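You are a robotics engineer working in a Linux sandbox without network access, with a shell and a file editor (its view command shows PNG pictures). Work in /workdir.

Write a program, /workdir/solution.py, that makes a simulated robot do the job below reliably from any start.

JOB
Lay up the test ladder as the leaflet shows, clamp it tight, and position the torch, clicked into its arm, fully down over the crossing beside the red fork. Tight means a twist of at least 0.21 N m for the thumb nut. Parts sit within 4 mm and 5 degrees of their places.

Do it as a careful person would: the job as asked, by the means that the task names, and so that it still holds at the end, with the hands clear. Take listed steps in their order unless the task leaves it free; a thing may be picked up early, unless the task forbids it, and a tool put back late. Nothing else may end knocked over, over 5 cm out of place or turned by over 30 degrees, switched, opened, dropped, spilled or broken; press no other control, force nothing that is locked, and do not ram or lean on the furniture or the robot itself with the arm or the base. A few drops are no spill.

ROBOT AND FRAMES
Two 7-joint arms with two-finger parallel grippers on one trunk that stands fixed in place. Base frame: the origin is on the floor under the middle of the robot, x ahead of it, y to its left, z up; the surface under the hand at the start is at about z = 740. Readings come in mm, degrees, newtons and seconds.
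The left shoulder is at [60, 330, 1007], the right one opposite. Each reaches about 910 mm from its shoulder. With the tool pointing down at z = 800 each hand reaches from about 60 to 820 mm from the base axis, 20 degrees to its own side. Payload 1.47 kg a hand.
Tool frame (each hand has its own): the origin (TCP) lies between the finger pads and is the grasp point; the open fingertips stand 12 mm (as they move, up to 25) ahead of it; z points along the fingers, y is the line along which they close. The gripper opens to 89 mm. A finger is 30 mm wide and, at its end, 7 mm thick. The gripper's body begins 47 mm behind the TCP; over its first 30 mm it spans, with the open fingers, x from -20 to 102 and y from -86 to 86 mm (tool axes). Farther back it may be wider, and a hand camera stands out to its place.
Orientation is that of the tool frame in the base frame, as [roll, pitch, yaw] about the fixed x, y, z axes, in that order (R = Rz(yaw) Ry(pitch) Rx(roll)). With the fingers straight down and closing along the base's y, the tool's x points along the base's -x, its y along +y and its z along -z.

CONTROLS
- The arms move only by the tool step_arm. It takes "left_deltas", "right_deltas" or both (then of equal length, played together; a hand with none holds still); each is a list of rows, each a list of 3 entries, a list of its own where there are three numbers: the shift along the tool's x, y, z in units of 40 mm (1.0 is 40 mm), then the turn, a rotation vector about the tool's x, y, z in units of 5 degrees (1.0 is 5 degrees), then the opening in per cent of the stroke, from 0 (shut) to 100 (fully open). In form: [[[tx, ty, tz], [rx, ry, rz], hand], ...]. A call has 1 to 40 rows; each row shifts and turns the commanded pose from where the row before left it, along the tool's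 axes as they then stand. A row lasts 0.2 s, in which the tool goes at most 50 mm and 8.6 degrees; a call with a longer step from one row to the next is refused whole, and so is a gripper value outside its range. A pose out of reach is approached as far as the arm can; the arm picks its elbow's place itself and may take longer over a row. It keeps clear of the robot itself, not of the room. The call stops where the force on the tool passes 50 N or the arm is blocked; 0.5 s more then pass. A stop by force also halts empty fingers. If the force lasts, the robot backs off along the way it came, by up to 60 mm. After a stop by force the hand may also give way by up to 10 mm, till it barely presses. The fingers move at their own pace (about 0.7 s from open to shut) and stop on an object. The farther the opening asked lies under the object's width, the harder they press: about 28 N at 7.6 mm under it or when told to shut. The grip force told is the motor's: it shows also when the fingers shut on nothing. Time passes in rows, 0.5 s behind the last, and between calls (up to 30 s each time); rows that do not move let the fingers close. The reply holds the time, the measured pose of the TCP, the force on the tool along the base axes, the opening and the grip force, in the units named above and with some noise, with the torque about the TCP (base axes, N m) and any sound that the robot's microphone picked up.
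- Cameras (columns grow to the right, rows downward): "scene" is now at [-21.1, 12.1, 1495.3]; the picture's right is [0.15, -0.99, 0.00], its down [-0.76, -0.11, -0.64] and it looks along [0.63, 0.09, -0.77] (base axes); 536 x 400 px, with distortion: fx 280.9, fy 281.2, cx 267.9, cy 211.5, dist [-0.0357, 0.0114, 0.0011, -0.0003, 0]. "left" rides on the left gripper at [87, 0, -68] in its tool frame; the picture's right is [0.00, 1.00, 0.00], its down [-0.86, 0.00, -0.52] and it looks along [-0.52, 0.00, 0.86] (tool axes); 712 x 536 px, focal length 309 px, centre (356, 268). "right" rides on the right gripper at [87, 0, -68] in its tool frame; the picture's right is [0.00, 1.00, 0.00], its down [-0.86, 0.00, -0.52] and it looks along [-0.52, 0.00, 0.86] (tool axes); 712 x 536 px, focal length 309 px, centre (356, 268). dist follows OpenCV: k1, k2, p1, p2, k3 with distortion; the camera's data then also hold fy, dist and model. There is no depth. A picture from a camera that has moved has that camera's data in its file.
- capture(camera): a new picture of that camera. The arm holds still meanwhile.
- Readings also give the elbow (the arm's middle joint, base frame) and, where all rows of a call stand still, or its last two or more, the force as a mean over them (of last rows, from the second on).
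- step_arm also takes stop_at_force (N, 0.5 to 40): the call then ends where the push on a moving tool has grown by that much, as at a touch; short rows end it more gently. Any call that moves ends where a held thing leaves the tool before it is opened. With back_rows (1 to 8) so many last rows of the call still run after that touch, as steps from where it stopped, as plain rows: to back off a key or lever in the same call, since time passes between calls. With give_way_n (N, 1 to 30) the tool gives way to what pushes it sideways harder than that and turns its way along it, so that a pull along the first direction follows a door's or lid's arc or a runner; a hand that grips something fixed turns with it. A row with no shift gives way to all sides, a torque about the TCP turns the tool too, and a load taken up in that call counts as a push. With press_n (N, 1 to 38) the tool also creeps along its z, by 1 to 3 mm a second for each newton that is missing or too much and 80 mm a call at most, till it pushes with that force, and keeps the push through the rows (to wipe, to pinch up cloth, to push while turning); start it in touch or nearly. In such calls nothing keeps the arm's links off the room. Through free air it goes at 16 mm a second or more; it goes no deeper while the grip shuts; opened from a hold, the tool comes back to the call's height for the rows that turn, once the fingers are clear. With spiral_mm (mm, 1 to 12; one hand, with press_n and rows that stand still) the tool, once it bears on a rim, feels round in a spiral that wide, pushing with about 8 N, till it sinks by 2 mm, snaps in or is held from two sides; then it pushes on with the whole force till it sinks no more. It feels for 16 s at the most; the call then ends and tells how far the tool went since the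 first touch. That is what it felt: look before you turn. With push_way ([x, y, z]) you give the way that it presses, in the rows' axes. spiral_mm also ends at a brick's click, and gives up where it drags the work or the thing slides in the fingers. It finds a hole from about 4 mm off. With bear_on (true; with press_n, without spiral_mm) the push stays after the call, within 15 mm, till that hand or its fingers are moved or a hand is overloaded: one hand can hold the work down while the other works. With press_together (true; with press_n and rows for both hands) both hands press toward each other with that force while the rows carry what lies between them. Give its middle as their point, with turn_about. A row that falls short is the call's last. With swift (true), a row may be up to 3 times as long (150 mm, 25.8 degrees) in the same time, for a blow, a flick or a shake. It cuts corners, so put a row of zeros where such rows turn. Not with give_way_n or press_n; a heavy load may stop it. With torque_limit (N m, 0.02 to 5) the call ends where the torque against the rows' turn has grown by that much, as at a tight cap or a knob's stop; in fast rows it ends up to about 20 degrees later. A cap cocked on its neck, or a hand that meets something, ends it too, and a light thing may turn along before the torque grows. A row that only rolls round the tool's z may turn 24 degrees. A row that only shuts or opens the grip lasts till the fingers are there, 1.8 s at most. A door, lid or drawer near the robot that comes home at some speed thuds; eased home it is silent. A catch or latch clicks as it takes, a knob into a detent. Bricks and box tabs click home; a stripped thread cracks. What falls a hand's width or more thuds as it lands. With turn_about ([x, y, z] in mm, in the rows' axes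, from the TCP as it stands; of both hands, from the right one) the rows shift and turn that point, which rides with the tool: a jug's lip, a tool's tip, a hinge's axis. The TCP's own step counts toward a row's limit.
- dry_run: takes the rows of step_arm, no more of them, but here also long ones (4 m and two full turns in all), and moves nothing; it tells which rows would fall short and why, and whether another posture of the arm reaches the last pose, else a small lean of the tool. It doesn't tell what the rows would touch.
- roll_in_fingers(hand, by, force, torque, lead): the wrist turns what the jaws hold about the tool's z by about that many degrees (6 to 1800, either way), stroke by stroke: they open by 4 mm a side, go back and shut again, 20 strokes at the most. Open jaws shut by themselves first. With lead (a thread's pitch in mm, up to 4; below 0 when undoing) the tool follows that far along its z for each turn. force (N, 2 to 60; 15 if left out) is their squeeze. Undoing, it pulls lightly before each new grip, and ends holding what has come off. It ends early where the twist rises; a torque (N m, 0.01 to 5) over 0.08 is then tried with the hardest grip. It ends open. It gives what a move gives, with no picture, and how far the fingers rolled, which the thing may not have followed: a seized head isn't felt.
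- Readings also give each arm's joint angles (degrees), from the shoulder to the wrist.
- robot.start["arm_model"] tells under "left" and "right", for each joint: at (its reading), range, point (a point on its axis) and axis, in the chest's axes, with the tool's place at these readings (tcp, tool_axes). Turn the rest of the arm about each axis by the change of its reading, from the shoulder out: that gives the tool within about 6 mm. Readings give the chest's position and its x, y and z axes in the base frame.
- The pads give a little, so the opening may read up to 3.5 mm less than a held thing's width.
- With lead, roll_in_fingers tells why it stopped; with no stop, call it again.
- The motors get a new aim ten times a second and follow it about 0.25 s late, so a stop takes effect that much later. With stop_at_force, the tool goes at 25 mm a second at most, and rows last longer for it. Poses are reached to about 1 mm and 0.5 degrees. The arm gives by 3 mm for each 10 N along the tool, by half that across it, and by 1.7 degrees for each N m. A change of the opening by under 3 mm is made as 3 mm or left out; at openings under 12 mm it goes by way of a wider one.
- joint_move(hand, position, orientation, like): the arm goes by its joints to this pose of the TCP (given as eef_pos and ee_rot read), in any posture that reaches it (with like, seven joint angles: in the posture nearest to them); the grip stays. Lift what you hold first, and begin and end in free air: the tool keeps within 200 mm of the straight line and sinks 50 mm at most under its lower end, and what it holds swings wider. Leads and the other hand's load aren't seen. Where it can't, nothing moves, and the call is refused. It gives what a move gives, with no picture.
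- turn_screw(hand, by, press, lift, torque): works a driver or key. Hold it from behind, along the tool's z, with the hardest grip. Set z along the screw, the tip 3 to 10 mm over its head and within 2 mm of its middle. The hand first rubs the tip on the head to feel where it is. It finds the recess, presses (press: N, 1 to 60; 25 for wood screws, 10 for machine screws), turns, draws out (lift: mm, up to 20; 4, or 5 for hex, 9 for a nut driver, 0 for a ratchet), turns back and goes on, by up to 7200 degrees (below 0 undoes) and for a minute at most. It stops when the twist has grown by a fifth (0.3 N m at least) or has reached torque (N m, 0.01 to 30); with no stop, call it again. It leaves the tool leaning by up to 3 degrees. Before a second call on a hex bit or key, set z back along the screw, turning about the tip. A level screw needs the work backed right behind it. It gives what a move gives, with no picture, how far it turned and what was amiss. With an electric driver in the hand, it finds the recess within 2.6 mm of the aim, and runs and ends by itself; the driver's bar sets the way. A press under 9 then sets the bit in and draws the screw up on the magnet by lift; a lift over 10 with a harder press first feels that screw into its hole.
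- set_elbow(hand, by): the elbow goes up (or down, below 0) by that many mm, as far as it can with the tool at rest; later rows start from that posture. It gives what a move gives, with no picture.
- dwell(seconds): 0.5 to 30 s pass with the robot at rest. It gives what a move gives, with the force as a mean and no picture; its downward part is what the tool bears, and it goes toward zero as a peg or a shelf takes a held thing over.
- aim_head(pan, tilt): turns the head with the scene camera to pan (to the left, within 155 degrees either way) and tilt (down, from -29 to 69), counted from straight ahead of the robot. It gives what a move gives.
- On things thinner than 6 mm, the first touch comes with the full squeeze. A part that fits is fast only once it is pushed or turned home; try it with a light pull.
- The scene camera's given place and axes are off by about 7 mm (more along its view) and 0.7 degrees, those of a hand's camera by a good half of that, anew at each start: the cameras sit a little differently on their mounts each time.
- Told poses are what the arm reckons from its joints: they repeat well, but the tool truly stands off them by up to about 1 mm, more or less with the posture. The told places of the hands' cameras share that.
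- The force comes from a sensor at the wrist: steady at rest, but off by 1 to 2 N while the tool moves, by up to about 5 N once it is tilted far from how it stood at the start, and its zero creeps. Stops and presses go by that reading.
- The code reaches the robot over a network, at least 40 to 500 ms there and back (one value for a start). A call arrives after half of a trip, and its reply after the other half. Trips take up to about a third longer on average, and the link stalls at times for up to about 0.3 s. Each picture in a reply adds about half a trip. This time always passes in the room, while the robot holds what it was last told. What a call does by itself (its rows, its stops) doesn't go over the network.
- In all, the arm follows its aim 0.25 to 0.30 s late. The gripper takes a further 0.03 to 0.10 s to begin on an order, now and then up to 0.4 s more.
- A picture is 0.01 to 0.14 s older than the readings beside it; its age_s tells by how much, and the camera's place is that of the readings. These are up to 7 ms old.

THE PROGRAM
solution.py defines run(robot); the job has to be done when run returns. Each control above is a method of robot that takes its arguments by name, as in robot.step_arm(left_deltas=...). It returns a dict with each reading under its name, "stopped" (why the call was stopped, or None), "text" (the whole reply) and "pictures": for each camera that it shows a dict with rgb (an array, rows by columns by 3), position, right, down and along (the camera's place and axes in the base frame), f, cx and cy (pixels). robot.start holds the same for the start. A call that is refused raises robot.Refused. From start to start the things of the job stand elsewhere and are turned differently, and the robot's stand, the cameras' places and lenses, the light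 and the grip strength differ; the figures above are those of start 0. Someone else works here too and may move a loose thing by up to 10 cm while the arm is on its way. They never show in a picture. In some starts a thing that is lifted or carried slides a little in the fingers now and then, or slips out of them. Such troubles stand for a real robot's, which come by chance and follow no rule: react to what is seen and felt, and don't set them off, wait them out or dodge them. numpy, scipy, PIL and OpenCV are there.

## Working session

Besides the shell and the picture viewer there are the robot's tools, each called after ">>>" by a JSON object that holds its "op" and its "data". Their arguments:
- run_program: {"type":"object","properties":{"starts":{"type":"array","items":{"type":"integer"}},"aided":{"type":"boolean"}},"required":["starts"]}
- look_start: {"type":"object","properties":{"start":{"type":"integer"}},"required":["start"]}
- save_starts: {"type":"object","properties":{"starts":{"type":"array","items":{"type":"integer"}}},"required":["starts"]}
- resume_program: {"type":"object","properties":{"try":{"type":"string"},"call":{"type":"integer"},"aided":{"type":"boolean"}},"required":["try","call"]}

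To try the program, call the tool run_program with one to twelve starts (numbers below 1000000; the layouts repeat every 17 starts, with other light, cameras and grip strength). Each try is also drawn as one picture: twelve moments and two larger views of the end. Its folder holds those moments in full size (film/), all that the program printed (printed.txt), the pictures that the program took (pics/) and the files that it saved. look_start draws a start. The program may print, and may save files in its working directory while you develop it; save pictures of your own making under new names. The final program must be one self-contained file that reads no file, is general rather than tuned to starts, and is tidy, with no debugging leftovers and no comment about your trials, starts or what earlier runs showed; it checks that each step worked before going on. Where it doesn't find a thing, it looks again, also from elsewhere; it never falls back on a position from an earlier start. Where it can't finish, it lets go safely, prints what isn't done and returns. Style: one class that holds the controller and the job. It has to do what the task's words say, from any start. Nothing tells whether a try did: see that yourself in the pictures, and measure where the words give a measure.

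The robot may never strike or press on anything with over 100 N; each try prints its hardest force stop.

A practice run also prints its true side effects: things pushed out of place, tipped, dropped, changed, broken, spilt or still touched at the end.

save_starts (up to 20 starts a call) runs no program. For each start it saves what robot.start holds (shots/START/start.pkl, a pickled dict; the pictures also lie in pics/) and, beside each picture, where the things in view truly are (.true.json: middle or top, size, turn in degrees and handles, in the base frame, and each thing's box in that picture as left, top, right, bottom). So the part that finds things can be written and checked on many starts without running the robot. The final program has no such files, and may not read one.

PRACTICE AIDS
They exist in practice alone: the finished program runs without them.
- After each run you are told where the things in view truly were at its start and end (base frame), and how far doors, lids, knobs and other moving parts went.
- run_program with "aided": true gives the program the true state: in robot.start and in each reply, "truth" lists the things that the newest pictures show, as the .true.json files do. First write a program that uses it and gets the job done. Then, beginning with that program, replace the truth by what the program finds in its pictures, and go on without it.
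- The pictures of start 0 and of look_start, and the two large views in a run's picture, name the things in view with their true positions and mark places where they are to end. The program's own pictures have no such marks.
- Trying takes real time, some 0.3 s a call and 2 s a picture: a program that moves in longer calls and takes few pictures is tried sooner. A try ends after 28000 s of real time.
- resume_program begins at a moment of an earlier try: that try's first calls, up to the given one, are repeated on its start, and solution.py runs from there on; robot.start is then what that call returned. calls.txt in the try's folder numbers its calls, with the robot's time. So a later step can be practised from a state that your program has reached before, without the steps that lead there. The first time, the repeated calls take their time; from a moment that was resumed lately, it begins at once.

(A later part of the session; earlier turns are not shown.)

```bash
cd /workdir; cat src/b1_view.py src/b2_colour.py
```

```text
# ---------------------------------------------------------------- pictures

def make_view(picture):
    told = np.eye(4)
    told[:3] = np.column_stack([picture[key] for key in ("right", "down", "along", "position")])
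    rgb = np.asarray(picture["rgb"])
    lens = np.array([[picture["f"], 0, picture["cx"]], [0, picture.get("fy", picture["f"]), picture["cy"]], [0, 0, 1]])
    if picture.get("dist") is not None:
        rgb = cv2.undistort(rgb, lens, np.asarray(picture["dist"], float))
    return Record(rgb=rgb, told=told, pose=told, focal=np.diag(lens)[:2], centre=lens[:2, 2] - 0.5, maps={})


def project(view, points):
    """Pixels and depths of points."""
    local = (points - view.pose[:3, 3]) @ view.pose[:3, :3]
    return local[..., :2] / np.maximum(local[..., 2:], 1.0) * view.focal + view.centre, local[..., 2]


def rays_through(view, pixels):
    """Rays of depth one."""
    flat = (pixels - view.centre) / view.focal
    return np.concatenate([flat, np.ones_like(flat[..., :1])], -1) @ view.pose[:3, :3].T


def at_height(view, pixels, height):
    rays = rays_through(view, pixels)
    return view.pose[:3, 3] + rays * ((height - view.pose[2, 3]) / np.minimum(rays[..., 2], -1e-3))[..., None]


def sample(image, pixels, outside=0, blend=True):
    """The image's values at a two-dimensional array of pixels."""
    return cv2.remap(image, np.clip(pixels, -9e3, 9e3).astype(np.float32), None,
                     cv2.INTER_LINEAR if blend else cv2.INTER_NEAREST, borderValue=[outside] * 4)


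def render(view, solids):
    """Depth and tint of the solids in this view, at half its size."""
    height, width = view.rgb.shape[0] // 2, view.rgb.shape[1] // 2
    rays = rays_through(view, np.dstack(np.meshgrid(np.arange(width), np.arange(height))) * 2 + 0.5)
    depth, tint = np.full((height, width), 5e3, np.float32), np.full((height, width), OTHER, np.uint8)
    for solid in solids:
        pixels, depths = project(view, solid.corners)
        left, top = np.clip(pixels.min(0) / 2 - 1, 0, (width, height)).astype(int)
        right, bottom = np.clip(pixels.max(0) / 2 + 2, 0, (width, height)).astype(int)
        if depths.min() < 1 < depths.max():
            left, top, right, bottom = 0, 0, width, height
        window = np.s_[top:bottom, left:right]
        if depths.max() > 1 and depth[window].size:
            hits = hit_depths(view.pose[:3, 3], rays[window].reshape(-1, 3), solid).reshape(depth[window].shape)
            tint[window][hits < depth[window]] = solid.tint
            depth[window] = np.minimum(depth[window], hits)
    return depth, tint


def hide_behind(view, solids):
    """Note in a view what these solids hide."""
    depth, tint = render(view, solids)
    view.tint = np.where(depth < view.depth + 5, tint, view.tint)
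    view.depth = np.minimum(view.depth, cv2.erode(depth, np.ones((3, 3))))


def shades(rgb):
    """Brightness, redness and blueness on a logarithmic scale; the last two are measured against green."""
    red, green, blue = cv2.split(np.log(rgb.astype(np.float32) + 6))
    return green, red - green, blue - green


def outline(view, solids, spacing):
    """Points on the silhouette of convex solids, and the silhouette's outward normals there."""
    points, normals, hulls = [np.zeros((0, 3))], [np.zeros((0, 2))], []
    for solid in solids:
        pixels, depths = project(view, solid.corners)
        if depths.min() < 15:
            continue
        first = cv2.convexHull(pixels.astype(np.float32), returnPoints=False).ravel()
        second = np.roll(first, -1)
        sides = pixels[second] - pixels[first]
        lengths = np.maximum(np.linalg.norm(sides, axis=1), 1e-6)
        outward = sides[:, ::-1] * (1, -1) / lengths[:, None]
        ends = np.cumsum(lengths)
        marks = np.arange(spacing / 2, ends[-1], spacing)
        side = np.searchsorted(ends, marks)
        back = ((ends[side] - marks) / lengths[side])[:, None]
        points.append(solid.corners[second[side]] * (1 - back) + solid.corners[first[side]] * back)
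        normals.append(outward[side])
        hulls.append((outward, dot(outward, pixels[first])))
    points, normals = np.concatenate(points), np.concatenate(normals)
    beyond = project(view, points)[0] + normals
    free = np.ones(len(points), bool)
    for outward, offsets in hulls:
        free &= (beyond @ outward.T - offsets).max(1) > 0.3
    return points[free], normals[free]


def find_edges(view, solids, colour, reach, spacing, slack=2.0):
    """Where the picture shows the unhidden silhouette of the solids, within `reach` pixels of its place."""
    like, mute = likeness(view, colour)
    points, normals = outline(view, solids, spacing)
    pixels, depths = project(view, points)
    if len(points):
        probes = pixels[:, None] + normals[:, None] * np.array([-1.0, 3.0])[:, None]
        open_to_view = sample(view.depth, probes / 2 - 0.25, blend=False).min(1) > depths - 4
        open_to_view &= sample(mute, probes / 2 - 0.25, 1, blend=False)[:, 1] == 0
        points, normals, pixels = points[open_to_view], normals[open_to_view], pixels[open_to_view]
    if not len(points):
        nothing = np.zeros(0)
        return Record(points=points, normals=normals, pixels=pixels, offsets=nothing, strength=nothing,
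                      borne=nothing, due=nothing)
    steps = np.arange(-reach - 4, reach + 5)
    profiles = sample(like, pixels[:, None] + normals[:, None] * steps[:, None]).astype(np.float32) / 255
    kernel = np.array([[0.5, 1, 1, 0, -1, -1, -0.5]], np.float32) / 2.5
    drops = cv2.filter2D(profiles, -1, kernel)[:, 3:-3]
    best = 1 + np.argmax(drops[:, 1:-1] * (1 - 0.35 * (steps[4:-4] / reach) ** 2), 1)
    before, peak, after = (drops[np.arange(len(best)), best + k] for k in (-1, 0, 1))
    offsets = best - reach - 1 + np.clip((after - before) / np.maximum(4 * peak - 2 * before - 2 * after, 1e-3), -1, 1)
    strength = ramp(peak, 0.15, 0.6)
    in_shadow = (colour in ("dark", "black")) * ramp(profiles[:, reach + 1:reach + 8].min(1), 0.3, 0.7)
    return Record(points=points, normals=normals, pixels=pixels + normals * offsets[:, None], offsets=offsets,
                  strength=strength, borne=strength * np.exp(-(offsets / slack) ** 2), due=1 - 0.75 * in_shadow)


def match_jig(view):
    """The jig's rough pose in the base frame by the colours of plate, rail and bench, and how well they match."""
    cell = 6.0
    xs, ys = np.arange(-100, 1200, cell), np.arange(-1100, 1100, cell)
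    pixels = project(view, np.dstack([*np.meshgrid(xs, ys, indexing="ij"), np.full((len(xs), len(ys)), PLATE)]))[0]
    light, red, blue = shades(cv2.blur(view.rgb, (3, 3)))
    layers = np.dstack([0.3 * light, -(red + blue), 0.6 * (blue - red)])
    seen = sample(np.ones_like(light), pixels)[..., None]
    plan = sample(layers - np.median(layers, (0, 1)), pixels) * seen
    grid = np.dstack(np.meshgrid(*[np.arange(-45, 46) * cell] * 2, indexing="ij"))
    best = (-1.0, None)
    for yaw in range(-45, 46, 3):
        x, y = np.moveaxis(grid @ turn(Z, yaw)[:2, :2], 2, 0)
        pattern = np.zeros((*x.shape, 3), np.float32)
        pattern[:] = 0.0, 0.45, 0.05
        pattern[(x > -139) & (x < 91) & (abs(y) < 210)] = 0.12, 0.05, 0.0
        pattern[(x > 118) & (x < 160) & (y > -178) & (y < 202)] = -0.05, 0.15, 0.55
        known = (x > -185) & (x < 200) & (abs(y) < 235)
        pattern = (pattern - pattern[known].mean(0)) * known[..., None]
        scores = cv2.matchTemplate(plan, pattern, cv2.TM_CCORR) / np.sum(pattern ** 2)
        row, column = np.unravel_index(scores.argmax(), scores.shape)
        if scores.max() > best[0]:
            best = float(scores.max()), shift(xs[row + 45], ys[column + 45], 0) @ turn(Z, yaw)
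    return best


def colour_balance(view):
    """By how much this picture's shades differ from those of bench and plate in neutral light; None if unseen."""
    layers = np.dstack(shades(view.rgb[::2, ::2]))
    offsets = np.concatenate([layers[view.tint == tint] - usual for tint, usual in USUAL_SHADES.items()])
    return np.median(offsets, 0) if len(offsets) > 4000 else None


def colour_maps(view):
    """For each colour: how like it each pixel is, and the fixtures that cannot be told from it."""
    light, red, blue = (layer - float(offset) for layer, offset in zip(shades(view.rgb), view.balance))
    on_plate = cv2.resize(view.bare[1], light.shape[::-1], interpolation=cv2.INTER_NEAREST) == GREY
    warmth, square = red + 0.35 * blue, np.ones((3, 3))
    grey = ramp(red, -0.25, -0.15) * ramp(red, 0.14, 0.04) * ramp(blue, -0.65, -0.45) * ramp(blue, 0.15, 0.05)
    relief = cv2.morphologyEx(cv2.GaussianBlur(light, (0, 0), 0.6), cv2.MORPH_GRADIENT, square)
    relief = cv2.erode(cv2.dilate(relief, square), square, iterations=2)
    ribbed = ramp(relief, 0.05, 0.13) * ramp(cv2.dilate(light, square, iterations=2), 4.8, 5.0)
    brass = ramp(0.2 * ramp(light, 5.2, 5.5) - blue, 0.3, 0.6) * ramp(warmth, 0.05, -0.06)
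    shade = cv2.morphologyEx(light, cv2.MORPH_CLOSE, np.ones((29, 29))) - light
    return {"plate": (ramp(red + blue, -0.42, -0.14), (GREY, BLUE, RED, DARK, STEEL, OTHER)),
            "rail": (ramp(blue, -0.1, 0.3), (GREY, BLUE, RED, DARK, STEEL, OTHER)),
            "hole": (ramp(shade, 0.12, 0.55), (GREEN, BLUE, RED, DARK, STEEL, OTHER)),
            "brass": (brass, (OTHER,)),
            "rust": (ramp(red, -0.1, 0.18) * ramp(warmth, -0.12, 0) * ramp(red, 0.6, 0.45), (OTHER,)),
            "dark": (grey * np.where(on_plate, ramp(light, 4.9, 4.45), 1), (DARK, STEEL, OTHER)),
            "silver": (grey * np.where(on_plate, ribbed, 1), (DARK, STEEL, OTHER)),
            "blue": (ramp(blue, -0.03, 0.25), (BLUE, OTHER)),
            "red": (np.maximum(ramp(warmth, 0.15, 0.5), brass), (RED,)),
            "black": (ramp(light, 4.75, 4.35) * ramp(abs(blue + 0.1), 0.45, 0.3) * ramp(red, 0.3, 0.15), (DARK, OTHER))}


def likeness(view, colour):
    """How like this colour each pixel is, and a half-size map of where known things make that meaningless."""
    if not view.maps:
        view.maps = {name: ((255 * like).astype(np.uint8), np.isin(np.arange(256), tints).astype(np.uint8))
                     for name, (like, tints) in colour_maps(view).items()}
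    like, mute = view.maps[colour]
    return like, cv2.LUT(view.tint, mute)


def colour_at(view, colour, points):
    """How like the colour the view shows a two-dimensional array of points, and which of them it tells about."""
    like, mute = likeness(view, colour)
    pixels, depths = project(view, points)
    seen = (sample(view.depth, pixels / 2 - 0.25, blend=False) > depths - 8) & (depths > 30)
    return sample(like, pixels) / 255, seen & (sample(mute, pixels / 2 - 0.25, 1, blend=False) == 0)


def support(edge_sets):
    """The share of the expected outline that the pictures bear out; little is due where dark borders on shadow."""
    return sum(edges.borne.sum() for edges in edge_sets) / (5 + sum(edges.due.sum() for edges in edge_sets))


def slide(views, kind, pose, span=70):
    """Shift a long part along itself to where it covers most of its colour; also tells how well it is covered."""
    half = int(kind.half)
    line = apply(pose, spine(kind, np.arange(-half - span, half + span + 1)))[None]
    likes, seen = np.array([colour_at(view, kind.colour, line) for view in views])[:, :, 0].transpose(1, 0, 2)
    gains, counts = (np.convolve(values.sum(0), np.ones(2 * half + 1), "valid") for values in ((likes - 0.5) * seen, seen))
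    best = int(np.argmax(gains - 0.08 * np.abs(np.arange(-span, span + 1))))
    return pose @ along(kind, best - span), 0.5 + gains[best] / (counts[best] + 5)


def fit(views, kind, pose, reaches, spread=(15, 15, 15, 30, 30, 30)):
    """Move a part till its outline lies on the edges in the views, searching each of `reaches` (mm) in turn.

    `spread` tells how far it may shift along, and turn about, its own axes. Returns its pose and support.
    """
    moved, found = np.zeros(6), []
    for reach in reaches:
        solids, rows, offsets, weights, found = placed(pose, kind.shown), [], [], [], []
        for view in views:
            scale = view.focal[0] / max(project(view, pose[:3, 3])[1], 60.0)
            edges = find_edges(view, solids, kind.colour, int(np.clip(reach * scale, 3, 24)), kind.grain * scale,
                               max(2.0, 1.3 * scale))
            local = (edges.points - view.pose[:3, 3]) @ view.pose[:3, :3]
            rates = np.column_stack([edges.normals, -dot(edges.normals, local[:, :2] / local[:, 2:])]) * view.focal[0] / local[:, 2:]
            rates = rates @ view.pose[:3, :3].T @ pose[:3, :3]
            rows.append(np.hstack([rates, np.radians(np.cross(apply(np.linalg.inv(pose), edges.points), rates))]))
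            offsets.append(edges.offsets)
            weights.append(np.column_stack([edges.strength, np.full(len(rates), max(0.8, reach * scale / 3))]))
            found.append(edges)
        rows, offsets, (strength, slack) = np.concatenate(rows), np.concatenate(offsets), np.concatenate(weights).T
        step, stiffness = np.zeros(6), 4 / np.square(spread)
        for _ in range(3):
            trust = strength / (1 + ((rows @ step - offsets) / slack) ** 2) / slack ** 2
            step = np.linalg.solve(rows.T * trust @ rows + np.diag(stiffness), rows.T * trust @ offsets - stiffness * moved)
        pose, moved = pose @ shift(*step[:3]) @ turn(step[3:]), moved + step
    return pose, support(found)


def wrong_side_up(views, pose):
    """How much the faces that a nut shows speak against this pose: its top is plain, its underside has a collar."""
    angles, radii = np.meshgrid(np.radians(np.arange(0, 360, 20)), np.arange(6.0, 12.1))
    votes = []
    for view in views:
        facing = dot(unit(view.pose[:3, 3] - pose[:3, 3]), pose[:3, 2])
        face = apply(pose, np.dstack([radii * np.cos(angles), radii * np.sin(angles), 0 * radii + (8.5 if facing > 0 else -5)]))
        like, seen = colour_at(view, "brass", face)
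        if abs(facing) > 0.6 and np.mean(seen & (like > 0.5)) > 0.6:
            light = shades(sample(view.rgb, project(view, face)[0]))[0]
            steps = np.abs(light[2:] - light[:-2]).max(0)[(seen & (like > 0.5)).mean(0) > 0.7]
            rough = ramp(np.median(steps), 0.06, 0.14) if len(steps) else 0.5
            votes.append(rough if facing > 0 else 1 - rough)
    return np.mean(votes) if votes else 0.3


def best_views(views, point, count=3):
    """Those views that see the point from near by and from different sides."""
    seeing, chosen = [], []
    for view in views:
        pixel, depth = project(view, point)
        if depth > 40 and sample(view.depth, pixel[None, None] / 2 + NEIGHBOURS, blend=False).mean() > depth - 25:
            seeing.append((depth, view))
    while seeing and len(chosen) < count:
        rays = [point - view.pose[:3, 3] for view in chosen]
        costs = [depth + 4 * max([0] + [35 - angle_between(ray, point - view.pose[:3, 3]) for ray in rays]) for depth, view in seeing]
        chosen.append(seeing.pop(int(np.argmin(costs)))[1])
    return chosen


def ground_plan(lift):
    """Points of a level grid over the bench, this high over bench, plate and rail."""
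    xs, ys = np.meshgrid(np.arange(BENCH_X[0] - 15, 340, CELL), np.arange(-660, 660, CELL), indexing="ij")
    return np.dstack([xs, ys, ground_height(xs, ys) + lift])


def colour_plan(views, colour, ground):
    """How like the colour the views show each point of the ground plan; steep, near views count most."""
    total, weight = np.zeros((2, *ground.shape[:2]), np.float32)
    for view in views:
        like, seen = colour_at(view, colour, ground)
        distances = np.linalg.norm(ground - view.pose[:3, 3], axis=-1)
        share = seen * ((view.pose[2, 3] - ground[..., 2]) / distances) ** 6 * (250 / distances) ** 2
        total += share * like
        weight += share
    return total / (weight + 0.02)


def footprint_peaks(plan, kind, count):
    """Cells and headings at which the part, lying flat, covers most of its colour and stands out from what is beside it."""
    flat = apply(LYING, np.concatenate([skin([solid], 2) for solid in kind.shown]))[:, :2]
    half = int(np.abs(flat).max() / CELL) + 5
    best, headings = np.zeros_like(plan), np.zeros_like(plan)
    for heading in kind.headings:
        cells = np.round(flat @ turn(Z, heading)[:2, :2].T / CELL).astype(int) + half
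        inside = np.zeros((2 * half + 1,) * 2, np.float32)
        inside[cells[:, 0], cells[:, 1]] = 1
        beside = cv2.dilate(inside, np.ones((5, 5))) - cv2.dilate(inside, np.ones((3, 3)))
        scores = cv2.filter2D(plan, -1, inside / inside.sum() - 0.7 * beside / beside.sum(), borderType=cv2.BORDER_CONSTANT)
        headings[scores > best], best = heading, np.maximum(best, scores)
    peaks = np.argwhere((best == cv2.dilate(best, np.ones((5, 5)))) & (best > 0.12))
    return [(tuple(cell), headings[tuple(cell)]) for cell in sorted(peaks, key=lambda cell: -best[tuple(cell)])[:count]]


def blob_peaks(plan, count):
    smooth = cv2.GaussianBlur(plan, (0, 0), 1.5) - 0.8 * cv2.GaussianBlur(plan, (0, 0), 6)
    peaks = np.argwhere((smooth == cv2.dilate(smooth, np.ones((7, 7)))) & (smooth > 0.07))
    return [tuple(cell) for cell in sorted(peaks, key=lambda cell: -smooth[tuple(cell)])[:count]]


def overlap(first, second):
    """The share of the first part that lies where the second is."""
    gaps = cKDTree(apply(second.pose, second.kind.points)).query(apply(first.pose, first.kind.points[::3]), distance_upper_bound=5)[0]
    return np.mean(gaps < 5)
```

```bash
cd /workdir; cat src/c_move.py
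```

```text
# ---------------------------------------------------------------- the robot at work

def explore(start, end, passable):
    """Stops from start to end, found by growing a tree of passable legs from each; None if the trees never meet."""
    chance, ends, trees = np.random.default_rng(0), np.array([start, end]), ([[start]], [[end]])
    turns = [*ends[:, :3, :3], *((swing(pose[:3, 2], -Z) @ pose)[:3, :3] for pose in ends)]

    def nearest(tree, pose):
        tips = np.array([way[-1] for way in tree])
        return tree[np.argmin(np.linalg.norm((tips - pose) * (50, 50, 50, 1), axis=(1, 2)))]

    for attempt in range(900):
        tree, target = trees[attempt % 2], np.eye(4)
        target[:3, 3] = chance.uniform(ends[:, :3, 3].min(0) - (220, 150, 0), ends[:, :3, 3].max(0) + (80, 150, 90 + attempt / 2))
        target[:3, :3] = turns[chance.integers(4)]
        way = nearest(tree, target)
        stop, reach = way[-1].copy(), chance.choice((25, 50, 100))
        stop[:3, 3] += reach * unit(target[:3, 3] - stop[:3, 3] if chance.random() < 0.7 else chance.normal(size=3) + Z)
        stop = stop @ turn(turn_vector(np.linalg.inv(stop) @ target), chance.choice((0, 0, 0.25, 1)))
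        if passable(way[-1], stop):
            tree.append(way + [stop])
            other = nearest(trees[1 - attempt % 2], stop)
            if passable(stop, other[-1]):
                stops, kept = (tree[-1] + other[::-1])[::-1 if attempt % 2 else 1], [0]
                while kept[-1] < len(stops) - 1:
                    farther = range(len(stops) - 1, kept[-1] + 1, -1)
                    kept.append(next((k for k in farther if passable(stops[kept[-1]], stops[k])), kept[-1] + 1))
                return [stops[k] for k in kept[1:]]
    return None


class LadderJob:
    """The controller of both arms and the job that they do."""

    def __init__(self, robot):
        self.robot, self.readings = robot, robot.start
        chest = np.array(robot.start["chest position"])
        self.shoulders = {hand: chest + robot.start["arm_model"][hand]["point"][0] for hand in HANDS}
        self.aims = {hand: self.told_pose(hand) for hand in HANDS}
        self.gaps = {hand: STROKE for hand in HANDS}
        self.jig = {hand: np.eye(4) for hand in HANDS}
        self.mounts = {hand: np.eye(4) for hand in HANDS}
        self.balances = {hand: np.zeros(3) for hand in HANDS}
        self.hands, self.parked, self.parts = list(HANDS), set(), []
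        self.fixtures, self.stand = fixture_solids(), stand_solids(0, 0)
        self.setting, self.sunk, self.clicked = np.zeros(2), 0.0, False
        self.clues, self.tight, self.inspected, self.begun = [], [], None, False
        self.leaflet = leaflet_solids(shift(205, 60, BENCH), 330)
        self.skins, self.failures, self.load = {}, [], None

    # ------------------------------------------------------------ moving

    def call(self, control, **arguments):
        self.readings = getattr(self.robot, control)(**arguments)
        self.clicked |= "snap" in str(self.readings.get("heard"))
        return self.readings["stopped"]

    def told_pose(self, hand):
        """The tool's pose in the base frame."""
        pose = shift(*self.readings[hand + "_eef_pos"])
        pose[:3, :3] = Rotation.from_euler("xyz", self.readings[hand + "_ee_rot"], degrees=True).as_matrix()
        return pose

    def pose(self, hand):
        return np.linalg.inv(self.jig[hand]) @ self.told_pose(hand)

    def aim(self, hand):
        return np.linalg.inv(self.jig[hand]) @ self.aims[hand]

    def gap(self, hand):
        return self.readings[hand + "_finger_gap"]

    def shoulder(self, hand):
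        return apply(np.linalg.inv(self.jig[hand]), self.shoulders[hand])

    def wrist_angle(self, hand):
        """The last joint's angle, counted about the way back along the tool."""
        model = self.robot.start["arm_model"][hand]
        return -self.readings[hand + "_joint angles"][6] * np.sign(np.dot(model["axis"][6], model["tool_axes"][2]))

    def posture(self, hand, poses):
        """How an arm with its elbow up would stand at these poses, and how near it is to its limits."""
        shoulder = self.shoulder(hand)
        across, along = poses[..., :3, 0], poses[..., :3, 2]
        forearm = behind = poses[..., :3, 3] - 247 * along - shoulder
        for _ in range(4):
            out = unit(forearm - dot(forearm, along)[..., None] * along)
            wrist = behind - 76 * out
            span = np.linalg.norm(wrist, axis=-1, keepdims=True)
            line = wrist / span
            up = unit(Z - line * line[..., 2:])
            bend = np.arccos(np.clip((span ** 2 + 351.2 ** 2 - 297.7 ** 2) / (702.4 * span), -1, 1)) + np.radians(12.75)
            forearm = np.cos(bend) * line - np.sin(bend) * up
        span, elbow = span[..., 0], wrist - 351.2 * forearm
        back, free = -dot(elbow[..., :2], unit(wrist[..., :2])), FENCE - shoulder[1]
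        roll = np.degrees(np.arctan2(dot(np.cross(across, out), along), dot(out, across)))
        twist, pitch = angle_between(np.cross(forearm, along), np.cross(up, line)), angle_between(forearm, along)
        strain = np.max([ramp(span, 600, 646), ramp(span, 290, 220), ramp(abs(roll), 120, 166),
                         ramp(twist, 60, 110), ramp(pitch, 30, 12), ramp(pitch, 130, 160),
                         ramp(back, free - 160, free - 90)], 0)
        return Record(strain=strain, roll=roll, wrist=wrist + shoulder, forearm=forearm)

    def leg(self, hand, start, end, roll, step=38.0):
        """Poses from start to end that keep the last joint, now at `roll`, within its range; and its last angle."""
        lean = swing(start[:3, 2], end[:3, 2])
        spin = turn_vector(np.linalg.inv(lean @ start) @ end)[2]
        wanted = float(self.posture(hand, end).roll)
        if abs(wanted - roll + spin) > 200:
            spin -= 360 * np.sign(wanted - roll + spin)
        lean, shoulder = turn_vector(lean), self.shoulder(hand)[:2]
        track = np.linspace(start[:3, 3], end[:3, 3], 40)
        if np.linalg.norm(end[:2, 3] - start[:2, 3]) > 150:
            radii = np.linspace(*(np.linalg.norm(pose[:2, 3] - shoulder) for pose in (start, end)), 40)
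            track[:, :2] = shoulder + unit(track[:, :2] - shoulder) * radii[:, None]
        marks = np.concatenate([[0], np.cumsum(np.linalg.norm(np.diff(track, axis=0), axis=1) + 1e-9)])
        count = int(np.ceil(max(marks[-1] / step, np.hypot(np.linalg.norm(lean), spin) / 6.6, 1)))
        shares = np.arange(1, count + 1)[:, None] / count
        shares = (shares + shares ** 2 * (3 - 2 * shares)) / 2
        poses = np.tile(np.eye(4), (count, 1, 1))
        poses[:, :3, :3] = (Rotation.from_rotvec(shares * lean, degrees=True).as_matrix() @ start[:3, :3]
                            @ Rotation.from_rotvec(shares * spin * Z, degrees=True).as_matrix())
        poses[:, :3, 3] = np.column_stack([np.interp(shares[:, 0] * marks[-1], marks, line) for line in track.T])
        return poses, wanted

    def path(self, hand, start, stops, step=38.0):
        roll, poses = float(self.posture(hand, start).roll), []
        if np.allclose(start, self.aim(hand), atol=0.01):
            roll += 360 * round((self.wrist_angle(hand) - roll) / 360)
        for stop in stops:
            leg, roll = self.leg(hand, start, stop, roll, step)
            poses, start = poses + list(leg), stop
        return np.array(poses)

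    def rows(self, hand, poses):
        steps = np.linalg.inv([self.aim(hand), *poses[:-1]]) @ poses
        opening = float(np.clip(100 * self.gaps[hand] / STROKE, 0, 100))
        return [[(step[:3, 3] / 40).tolist(), (spin / 5).tolist(), opening] for step, spin in zip(steps, turn_vector(steps))]

    def play(self, hand, poses, **options):
        """Run the tool through these poses; tells why it stopped, if it did."""
        self.parked.discard(hand)
        rows, stopped = self.rows(hand, poses), None
        while rows and not stopped:
            stopped, rows = self.call("step_arm", **{hand + "_deltas": rows[:40]}, **options), rows[40:]
        self.aims[hand] = self.told_pose(hand) if stopped else self.jig[hand] @ poses[-1]
        return stopped

    def settle(self, hand):
        """In free air, take the tool's pose for its aim if the two have come apart; tells by how much they had."""
        miss = np.linalg.inv(self.aims[hand]) @ self.told_pose(hand)
        miss = max(np.linalg.norm(miss[:3, 3]), 1.6 * np.linalg.norm(turn_vector(miss)))
        if miss > 1.6:
            self.aims[hand] = self.told_pose(hand)
        return miss

    def move(self, hand, *stops, step=38.0):
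        """Go through free air."""
        stopped = self.play(hand, np.array([*self.path(hand, self.aim(hand), stops, step), stops[-1]]))
        if stopped:
            raise RuntimeError(f"the {hand} hand was stopped: {stopped}")
        if self.settle(hand) > 8:
            raise RuntimeError(f"the {hand} hand fell short of its goal")

    def raise_elbow(self, hand):
        """Undo the twist that the shoulder gathers from move to move."""
        if abs(self.readings[hand + "_joint angles"][2]) > 30:
            self.call("set_elbow", hand=hand, by=150)
            self.aims[hand] = self.told_pose(hand)

    def feel(self, hand, goal, force=4.5):
        """Go slowly toward the goal till something is touched; tells how far short of it the tool stands."""
        short = np.inf
        for step in (4.0, 2.0, 2.0):
            stopped = self.play(hand, self.path(hand, self.aim(hand), [goal], step), stop_at_force=force)
            if stopped and "as much as was asked" not in stopped:
                raise RuntimeError(f"the {hand} hand was stopped: {stopped}")
            before, short = short, float(np.linalg.norm(self.pose(hand)[:3, 3] - goal[:3, 3]))
            if not stopped or short < 2.5 or short > before - 3:
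                break
        return short

    def spiral(self, hand):
        """Push straight down and feel round for a hole or a stud."""
        way = (-Z @ self.aim(hand)[:3, :3]).tolist()
        self.play(hand, np.array([self.aim(hand)] * 4), press_n=9, push_way=way, spiral_mm=5)
        self.aims[hand] = self.told_pose(hand)

    def steer(self, hand, goal):
        """Bring a tool that drags something over the goal, aiming past it by what friction holds it back."""
        for _ in range(5):
            miss = (goal - self.pose(hand))[:2, 3]
            if 0.7 < np.linalg.norm(miss) < 12:
                self.play(hand, np.array([shift(*0.8 * miss, 0) @ self.aim(hand)] * 2))

    def set_gap(self, hand, gap):
        self.gaps[hand] = gap
        self.play(hand, np.array([self.aim(hand)] * 2))

    # ------------------------------------------------------------ keeping clear

    def loose_solids(self, *left_out):
        return [solid for part in self.parts if not any(part is other for other in left_out)
                for solid in placed(part.pose, part.kind.solids)]

    def world(self, *left_out):
        """All known solids but those of the parts left out. A torch that is missing may stand in its holder or ring."""
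        solids = self.fixtures + self.stand + self.leaflet + self.loose_solids(*left_out)
        if self.missing(TORCH) and not (self.load and self.load.kind is TORCH):
            solids += placed(IN_HOLDER, TORCH.solids) + placed(ring_pose(*self.setting, self.sunk), TORCH.solids) * self.begun
        return bundle(solids)

    def hand_points(self, gap):
        gap = round(gap)
        if gap not in self.skins:
            self.skins[gap] = np.concatenate(
                [skin(finger_solids(gap), 4), skin(linkage_solids(gap), 8), skin(HAND_BODY, 14)])
        return self.skins[gap]

    def hand_corners(self, gap):
        return np.concatenate([solid.corners for solid in finger_solids(gap) + linkage_solids(gap) + HAND_BODY])

    def rooms(self, hand, poses, points, world, enough=15.0):
        """Pose by pose, the clearance of these points of the tool and of the wrist."""
        arm = self.posture(hand, poses)
        for pose, wrist, forearm in zip(poses, arm.wrist, arm.forearm):
            balls = np.array([apply(pose, -220 * Z), apply(pose, -255 * Z), wrist, wrist - 70 * forearm, wrist - 140 * forearm])
            yield min(clearance(apply(pose, points), world, enough), clearance(balls, world, 55 + enough) - 55)

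    def clear(self, hand, poses, points, world, needed):
        rooms = self.rooms(hand, poses, points, world, max(np.max(needed) + 1, 3))
        return all(room >= need for room, need in zip(rooms, np.broadcast_to(needed, len(poses))))

    def route(self, hand, start, end, gap, world, load=None):
        """The stops of a low, clear way between two poses, or None. A load stays over the bench."""
        ends, points, margin, growth, front = np.array([start, end]), self.hand_points(gap), 12.0, 0.07, -np.inf
        if load:
            points = np.concatenate([points, apply(load.held, load.kind.points)])
            margin, growth, front = 14 + 0.07 * load.kind.half, 0.12, min(*ends[:, 0, 3], -140) - 3
        at_ends = np.array(list(self.rooms(hand, ends, points, world, margin)))
        allowed = max(0.999, self.posture(hand, start).strain + 0.01)

        def passable(*stops):
            poses = self.path(hand, stops[0], stops[1:], 18.0)
            distances = np.linalg.norm(poses[:, None, :3, 3] - ends[:, :3, 3], axis=2)
            needed = np.minimum((at_ends - 1.5 + growth * distances).min(1), margin)
            return (poses[:, 0, 3].min() > front and self.posture(hand, poses).strain.max() <= allowed
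                    and self.clear(hand, poses, points, world, needed))

        if not load and passable(start, end):
            return [end]
        detours = product((30, 60, 100, 140, 190), (0, 60, 130), (0, 70), (0, 70))
        for rise, pull, *backs in sorted(detours, key=lambda detour: np.dot(detour, (1, 0.4, 1.5, 1.5))):
            first, last = (pose @ shift(0, 0, -back) for pose, back in zip(ends, backs))
            high = [first.copy(), last.copy()]
            for stop in high:
                stop[:2, 3] += pull * unit((self.shoulder(hand) - stop[:3, 3])[:2])
                stop[0, 3], stop[2, 3] = max(stop[0, 3], front + 3), max(first[2, 3], last[2, 3]) + rise
            stops = [first] * bool(backs[0]) + high + [last] * bool(backs[1]) + [end]
            if passable(start, *stops):
                return stops
        return explore(start, end, passable)

    def in_reach(self, hand, stops):
        poses = self.path(hand, self.aim(hand), stops)
        poses = poses[np.unique(np.linspace(0, len(poses) - 1, 40).round().astype(int))]
        return "every row is in reach" in self.robot.dry_run(**{hand + "_deltas": self.rows(hand, poses)})

    def way_to(self, hand, goal):
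        """A clear way for the hand and what it holds that the arm can follow, or None."""
        stops = self.route(hand, self.aim(hand), goal, max(self.gap(hand), self.gaps[hand]), self.world(), self.load)
        return stops if stops and self.in_reach(hand, stops) else None

    def travel(self, hand, goal, onward):
        """Go to the goal, from where the tool is to go on to the pose `onward`."""
        self.park(other_hand(hand))
        stops = self.way_to(hand, goal)
        if stops is None:
            self.failures.append((hand, onward))
            raise RuntimeError(f"the {hand} hand has no clear way")
        self.move(hand, *stops)
        self.raise_elbow(hand)

    def park(self, hand):
        """Take an idle hand up and aside, out of the other's way."""
        if hand in self.parked:
            return
        side, shoulder = (1 if hand == "left" else -1), self.shoulder(hand)
        heading = side * max(12.0, np.degrees(np.arctan2(620 - side * shoulder[1], -shoulder[0])))
        goal = shift(*shoulder[:2], 1060) @ turn(Z, heading) @ shift(410, 0, 0) @ turn(Z, 100 * side) @ turn(Y, 180)
        self.gaps[hand] = STROKE if self.gaps[hand] == 0 else self.gaps[hand]
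        stops = self.route(hand, self.aim(hand), goal, self.gaps[hand], self.world())
        self.move(hand, *(stops or [shift(0, 0, 80) @ self.aim(hand), goal]))
        self.raise_elbow(hand)
        self.parked.add(hand)
```

```bash
cd /workdir; cat src/d_look.py src/e_survey.py src/f_find.py src/f_track.py
```

```text
    # ------------------------------------------------------------ looking

    def look(self, hand):
        view = make_view(self.robot.capture(camera=hand)["pictures"][hand])
        view.hand, view.gap, view.tool = hand, self.gap(hand), self.told_pose(hand)
        return self.prepare(view)

    def prepare(self, view):
        """Give a view its calibrated pose, what the fixtures would look like in it, and its colour balance."""
        to_jig = np.linalg.inv(self.jig[view.hand])
        view.pose = to_jig @ view.told @ self.mounts[view.hand]
        hand = placed(to_jig @ view.tool, finger_solids(view.gap) + linkage_solids(view.gap) + HAND_BODY[:1])
        depth, tint = render(view, self.fixtures + self.stand + self.leaflet + hand)
        view.depth, view.tint = view.bare = cv2.erode(depth, np.ones((3, 3))), tint
        view.maps = {}
        balance = colour_balance(view)
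        view.balance = self.balances[view.hand] = self.balances[view.hand] if balance is None else balance
        return view

    def viewpoints(self, hand, target, distance, direction=-Z, insist=1.0, apart_from=(), showing=(), roll=None):
        """Tool poses from which the hand's camera sees the target, the handiest first.

        The camera should look along `direction`, from another side than the places in `apart_from`, and have the
        points in `showing` in its picture, clear of the fingers.
        """
        here = self.aim(hand)
        turns = np.array([here[:3, :3], *LOOKING_TURNS])[:, None]
        rays = np.array([unit(np.array([-np.tan(back), np.tan(side), 1]))
                         for back, side in product(np.radians([4, 18, 32]), np.radians([0, -22, 22]))])
        sights = np.einsum("tsij,sj->tsi", turns, rays)
        poses = np.tile(np.eye(4), (*sights.shape[:2], 1, 1))
        poses[..., :3, :3], poses[..., :3, 3] = turns, target - distance * sights - turns @ CAMERA
        poses, sights = poses.reshape(-1, 4, 4), sights.reshape(-1, 3)
        arm = self.posture(hand, poses)
        costs = (insist * angle_between(sights, direction) + 0.25 * angle_between(poses[:, :3, 2], -Z) + 30 * arm.strain
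                 + 0.04 * np.linalg.norm(poses[:, :3, 3] - here[:3, 3], axis=1)
                 + np.tile(np.abs(rays[:, 1]), len(turns)) * 12)
        if roll is None:
            costs += 0.1 * abs(arm.roll - self.wrist_angle(hand)) + 0.15 * angle_between(poses[:, :3, 2], here[:3, 2])
        else:
            costs += 0.6 * abs(arm.roll - roll)
        for camera in apart_from:
            costs += 3 * np.maximum(0, 30 - angle_between(sights, target - camera))
        for point in showing:
            seen = (np.einsum("pi,pij->pj", point - poses[:, :3, 3], poses[:, :3, :3]) - CAMERA) @ CAMERA_AXES.T
            right, down = np.abs(seen[:, 0]) / np.abs(seen[:, 2]), seen[:, 1] / np.abs(seen[:, 2])
            costs += 35 * ((right > 1.02) | (down < -0.75) | (down > 0.03 + 0.6 * np.maximum(0, right - 0.35)))
        world, points = self.world(), self.hand_points(max(self.gap(hand), self.gaps[hand]))
        walls = bundle(self.fixtures + self.stand + self.leaflet)
        for k in np.argsort(costs):
            if arm.strain[k] < 0.9 and poses[k, 2, 3] > 840 and self.clear(hand, poses[k:k + 1], points, world, 14) \
                    and clearance(target - np.outer(np.arange(25, distance, 6), sights[k]), walls, 5) > 2:
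                yield poses[k]

    def look_at(self, hand, target, distance, **wishes):
        """Take a picture of the target; None if this hand cannot."""
        self.park(other_hand(hand))
        for pose in islice(self.viewpoints(hand, np.asarray(target, float), distance, **wishes), 6):
            stops = self.way_to(hand, pose)
            if stops:
                self.move(hand, *stops)
                self.raise_elbow(hand)
                return self.look(hand)
        return None

    def nearest_hands(self, point):
        return sorted(self.hands, key=lambda hand: np.linalg.norm(point - self.shoulder(hand)))

    # ------------------------------------------------------------ the jig and the cameras

    def calibrate(self, hand, views, reaches):
        """Fit the jig's pose and the camera's mount to the plate, the rail and the holes; tells how well they fit."""
        landmarks = [([PLATE_SOLID], "plate", 9, 0.5), ([RAIL_SOLID], "rail", 9, 0.5)]
        landmarks += [(placed(hole, [rod(5.5, (-0.1, 0))]), "hole", 3, 1.0) for hole in HOLES]
        jig = self.jig[hand]
        centre = shift(0, 0, PLATE)
        spread = np.array([30, 30, 2, 0.15, 0.15, 5, 4, 4, 4, 0.4, 0.4, 0.4])

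        def settle(values):
            self.jig[hand] = jig @ centre @ shift(*values[:3]) @ turn(values[3:6]) @ np.linalg.inv(centre)
            self.mounts[hand] = shift(*values[6:9]) @ turn(values[9:])
            for view in views:
                view.pose = np.linalg.inv(self.jig[hand]) @ view.told @ self.mounts[hand]

        def misfits(values):
            settle(values)
            return np.concatenate([weight * edges.strength * dot(project(view, edges.points)[0] - edges.pixels, edges.normals)
                                   for view, edges, weight in found] + [2 * values / spread])

        values = np.concatenate([np.zeros(6), self.mounts[hand][:3, 3], turn_vector(self.mounts[hand])])
        for reach in reaches:
            found = [(view, find_edges(view, solids, colour, reach, spacing), weight)
                     for view in map(self.prepare, views) for solids, colour, spacing, weight in landmarks]
            values = least_squares(misfits, values, loss="soft_l1", f_scale=reach / 6, x_scale=spread, max_nfev=12).x
            settle(values)
        for view in views:
            self.prepare(view)
        return support([edges for _, edges, _ in found])

    def find_jig(self):
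        pictures = self.robot.start["pictures"]
        for attempt in range(len(SEARCH_PLACES) + 1):
            views = {name: make_view(picture) for name, picture in pictures.items()}
            for score, pose in sorted((match_jig(view) for view in views.values()), key=lambda match: -match[0]):
                for hand in sorted(HANDS, key=lambda hand: np.linalg.norm(views[hand].told[:2, 3] - pose[:2, 3])):
                    view = views[hand]
                    view.hand, view.gap, view.tool = hand, self.gap(hand), self.told_pose(hand)
                    self.jig[hand], self.mounts[hand] = pose, np.eye(4)
                    if score > 0.35 and self.calibrate(hand, [view], (14, 9, 5, 3)) > 0.55:
                        self.jig[other_hand(hand)], self.mounts[other_hand(hand)] = self.jig[hand], np.eye(4)
                        return
            if attempt < len(SEARCH_PLACES):
                pictures = self.look_around(*SEARCH_PLACES[attempt])
        raise RuntimeError("the jig was not found")

    def look_around(self, left, right, pan):
        """Pictures of all cameras, with the hands held high at these places across the robot."""
        for hand, across in zip(HANDS, (left, right)):
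            self.jig[hand] = np.eye(4)
            self.move(hand, shift(380, across, 1100) @ turn(Z, 60 if hand == "left" else -60) @ turn(Y, 180))
        self.call("aim_head", pan=pan, tilt=52)
        return {name: self.robot.capture(camera=name)["pictures"][name] for name in ("scene", *HANDS)}

    def calibrate_hands(self):
        """Let each hand that reaches the jig look at it from all round; returns the pictures."""
        centre, views = np.array([-29.0, 0.0, PLATE]), []
        self.hands = [hand for hand in self.nearest_hands(centre)
                      if np.linalg.norm((centre - self.shoulder(hand))[:2]) < 800]
        for hand in self.hands[::-1]:
            side, own = np.sign(self.wrist_angle(hand)), []
            for roll, lean in ((130, 20), (65, 0), (0, 20), (-65, 0), (-130, 20)):
                direction = turn(Z, 1.4 * roll)[:3, :3] @ turn(Y, lean)[:3, :3] @ -Z
                view = self.look_at(hand, centre, 235, direction=direction, insist=0.3, roll=side * roll,
                                    apart_from=[view.pose[:3, 3] for view in own[-1:]])
                own += [view] if view else []
            if len(own) < 3 or self.calibrate(hand, own, (14, 8, 4, 3)) < 0.6:
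                self.hands.remove(hand)
            else:
                views += own
        if not self.hands:
            raise RuntimeError("no hand could measure the jig")
        return views

    def survey(self, places, earlier=()):
        """Look at each place from two sides other than those of the earlier views; returns all the views."""
        views = list(earlier)
        for place in sorted(np.array(places, float), key=lambda place: self.hands.index(self.nearest_hands(place)[0])):
            cameras, count = [view.pose[:3, 3] for view in best_views(earlier, place, 2)], len(views)
            for hand in np.repeat(self.nearest_hands(place), 2).tolist():
                view = len(views) < count + 2 and self.look_at(hand, place, 230, insist=0.6, apart_from=cameras)
                if view:
                    views.append(view)
                    cameras.append(view.pose[:3, 3])
        return views

    def look_across(self, hand, part, tool):
        """A near picture of a part along the line on which the tool closes, to go with the one from the tool."""
        centre, across = part.pose[:3, 3], unit(tool[:3, 1] * (1, 1, 0))
        across *= np.copysign(0.7, dot(across, centre - self.shoulder(hand)))
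        return self.look_at(hand, centre, 150 + part.kind.half / 2, direction=across - Z, insist=0.8,
                            apart_from=[apply(tool, CAMERA - HOVER * Z)],
                            showing=apply(part.pose, spine(part.kind, (-part.kind.half, part.kind.half))))

    # ------------------------------------------------------------ finding the parts

    def find_leaflet(self, views):
        guess, self.leaflet = self.leaflet, []
        near = best_views([self.prepare(view) for view in views], np.array([240, 230, 750]), 2)
        near += best_views(views, np.array([240, -70, 750]), 2)
        pose, score = max((fit(near, LEAFLET, shift(x, y, BENCH), (25, 25, 12, 6, 3), (80, 80, 0.5, 0.1, 0.1, 15))
                           for x, y in product((225, 255, 285), (50, 90, 130))), key=lambda found: found[1])
        self.leaflet = placed(pose, LEAFLET.solids) if score > 0.25 else guess
        for view in views:
            self.prepare(view)

    def cover(self, views, *left_out):
        """Note in the views what the known parts hide, but for those left out."""
        for view in views:
            view.depth, view.tint = view.bare
            hide_behind(view, self.loose_solids(*left_out))
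        return views

    def measure(self, views, guesses, *left_out):
        """The part that fits the views best, starting from guesses of its kind and pose."""
        kind, pose = guesses[0]
        sights = apply(pose, spine(kind, kind.half * np.array([0.6, -0.6] if kind.half > 50 else [0])))
        chosen = zip_longest(*(best_views(views, point, 5 - len(sights)) for point in sights))
        views = list({id(view): view for view in chain(*chosen) if view}.values())
        if not views:
            return Record(kind=kind, pose=pose, seat=None, score=0.0)
        ground, others = bundle(self.fixtures), bundle(self.fixtures + self.stand + self.loose_solids(*left_out))

        def tried(kind, pose, reaches, count=None, **wishes):
            pose, score = fit(views[:count], kind, pose, reaches, **wishes)
            sunk = -clearance(apply(pose, kind.body), ground, 2)
            afloat = clearance(apply(pose, kind.points), others, 15)
            score -= 0.25 * wrong_side_up(views[:count], pose) if kind is NUT else 0
            return Record(kind=kind, pose=pose, seat=None, score=score - 0.05 * max(0, sunk - 1.5) - 0.02 * max(0, afloat - 1.5))

        def refined(kind, pose):
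            if kind.half < 50 or kind is TORCH:
                return tried(kind, pose, (4, 2.5, 1.5, 1.5))
            pose, filled = slide(views, kind, fit(views, kind, pose, (5, 3))[0])
            part = tried(kind, pose, (4, 3, 2, 1.5))
            part.score *= ramp(filled, 0.3, 0.8)
            return part

        rough = sorted((tried(kind, pose, (10, 7, 4), 4) for kind, pose in guesses), key=lambda part: -part.score)
        best = max((refined(part.kind, part.pose) for part in rough[:4]), key=lambda part: part.score)
        tidy = [(best.kind, *found) for found in tidy_poses(best.kind, best.pose)]
        if seat_near(kind, pose, TOLERANCE)[0] is not None:
            tidy += [(kind, *found) for found in tidy_poses(kind, pose)]
        for kind, pose, spread in tidy:
            part = tried(kind, pose, (4, 2.5, 1.5, 1.5), spread=spread)
            part.score += 0.1
            best = max(best, part, key=lambda part: part.score)
        best.score *= 1.0 if len(views) > 1 else 0.8
        best.seat = seat_near(best.kind, best.pose, TOLERANCE)[0]
        return best

    def missing(self, kind):
        return sum(count for other, count in STOCK if other is kind) - sum(part.kind is kind for part in self.parts)

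    def candidates(self, views, colour, lift):
        """Fits of the missing parts wherever the views show this colour this high over the ground."""
        kinds = [kind for kind, _ in STOCK if kind.colour == colour and self.missing(kind)]
        if not kinds:
            return []
        ground, wanted = ground_plan(lift), sum(map(self.missing, kinds))
        plan = colour_plan(views, colour, ground)
        if colour == "brass":
            guesses = [[(kind, shift(*ground[cell] - 8 * Z) @ pose) for kind in (PIN, NUT) for pose in kind.likely]
                       for cell in blob_peaks(plan, 2 * wanted + 2)]
        else:
            guesses = [[(kinds[0], shift(*ground[cell]) @ turn(Z, heading + flip) @ LYING) for flip in (0, 180)[:1 + (colour == "red")]]
                       for cell, heading in footprint_peaks(plan, kinds[0], 2 * wanted + 2)]
        if colour == "red":
            guesses += [[(TORCH, pose)] for pose in (IN_HOLDER, ring_pose(*self.setting, self.sunk))]
        guesses += [[(kind, seat)] for kind in kinds for seat in self.free_seats(kind) if self.begun and lift < 10]
        return [self.measure(views, group) for group in guesses]

    def detect(self, views):
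        """Add to the known parts those missing ones that these views show, the surest first."""
        self.cover(views)
        for lift, needed in ((8, 0.65), (17, 0.6), (30, 0.6), (8, 0.5)):
            for colour in ("red", "blue", "rust", "dark", "silver", "brass"):
                for part in sorted(self.candidates(views, colour, lift), key=lambda part: -part.score):
                    if part.score > needed and self.missing(part.kind) and all(overlap(part, other) < 0.4 for other in self.parts):
                        self.parts.append(part)
                        for view in views:
                            hide_behind(view, placed(part.pose, part.kind.solids))

    def measure_ring(self, views):
        """Note how the stand is set, by where the views show its ring; False if they don't."""
        believed, self.stand = ring_pose(*self.setting, self.sunk), self.stand[:-1]
        views = self.cover([self.prepare(view) for view in best_views(views, believed[:3, 3] + 5 * Z)])
        for offsets in ([(0, 0, 0)], product((-40, -20, 0, 20, 40), (-40, -20, 0, 20, 40), (0, -25))):
            fits = [fit(views, RING, shift(*offset) @ believed, (10, 6, 3, 2, 1.5), (15, 15, 8, 0.1, 0.1, 0.1))
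                    for offset in offsets if len(views) > 1]
            pose, score = max(fits, key=lambda found: found[1], default=(believed, 0))
            if score > 0.5:
                break
        pose = pose if score > 0.5 else believed
        self.note_stand(stand_setting(pose[:3, 3]), RING_UP - pose[2, 3])
        for view in views:
            self.prepare(view)
        return score > 0.5

    def forget(self, part):
        self.parts = [other for other in self.parts if other is not part]

    def lose(self, part):
        """Count a part as missing; its place is a clue for the search."""
        self.forget(part)
        self.clues.append(part.pose[:3, 3])

    def confirm(self, part, views):
        """Measure a part anew. It is lost if the views, above all the last, don't show it near its place or in its seat."""
        views = self.cover([view for view in views if view], part)
        if part.kind is SHORT_BAR and part.seat is not None and len(self.free_seats(RUNG)) < 3 \
                and slide(views, part.kind, part.seat, 0)[1] > 0.6:
            return True  # Under the rungs, this bar has no outline but that of its shadow.
        found = self.measure(views, [(part.kind, part.pose)], part)
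        edges = find_edges(views[-1], placed(found.pose, part.kind.shown), part.kind.colour, 5, 3, 4.0)
        unseated = part.seat is not None and found.seat is not part.seat
        if found.score < 0.5 or unseated or (len(edges.borne) > 15 and support([edges]) < 0.25):
            self.lose(part)
            return False
        part.pose, part.seat = found.pose, found.seat
        return True

    def complete(self):
        return not any(self.missing(kind) for kind, _ in STOCK)

    def search_near(self):
        """Look for missing parts where they were last known to be."""
        clues, self.clues, views = self.clues, [], []
        for _ in range(2):
            if clues and not self.complete():
                views = self.survey(clues, views)
                self.detect(views)

    def search_bench(self, kind):
        """Go over the bench, ever more closely, till all parts of this kind are found."""
        for places in (LADDER_PLACES, SURVEY_PLACES, *(FURTHER_PLACES[k:k + 6] for k in range(0, len(FURTHER_PLACES), 6))):
            self.detect(self.survey(places))
            if not self.missing(kind):
                return
        raise RuntimeError(f"a {kind.name} was not found")

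    def inspect(self):
        """Check that all that was laid up still lies in its seat."""
        views = self.survey(LADDER_PLACES)
        for part in [part for part in self.parts if part.seat is not None]:
            self.confirm(part, views)
```

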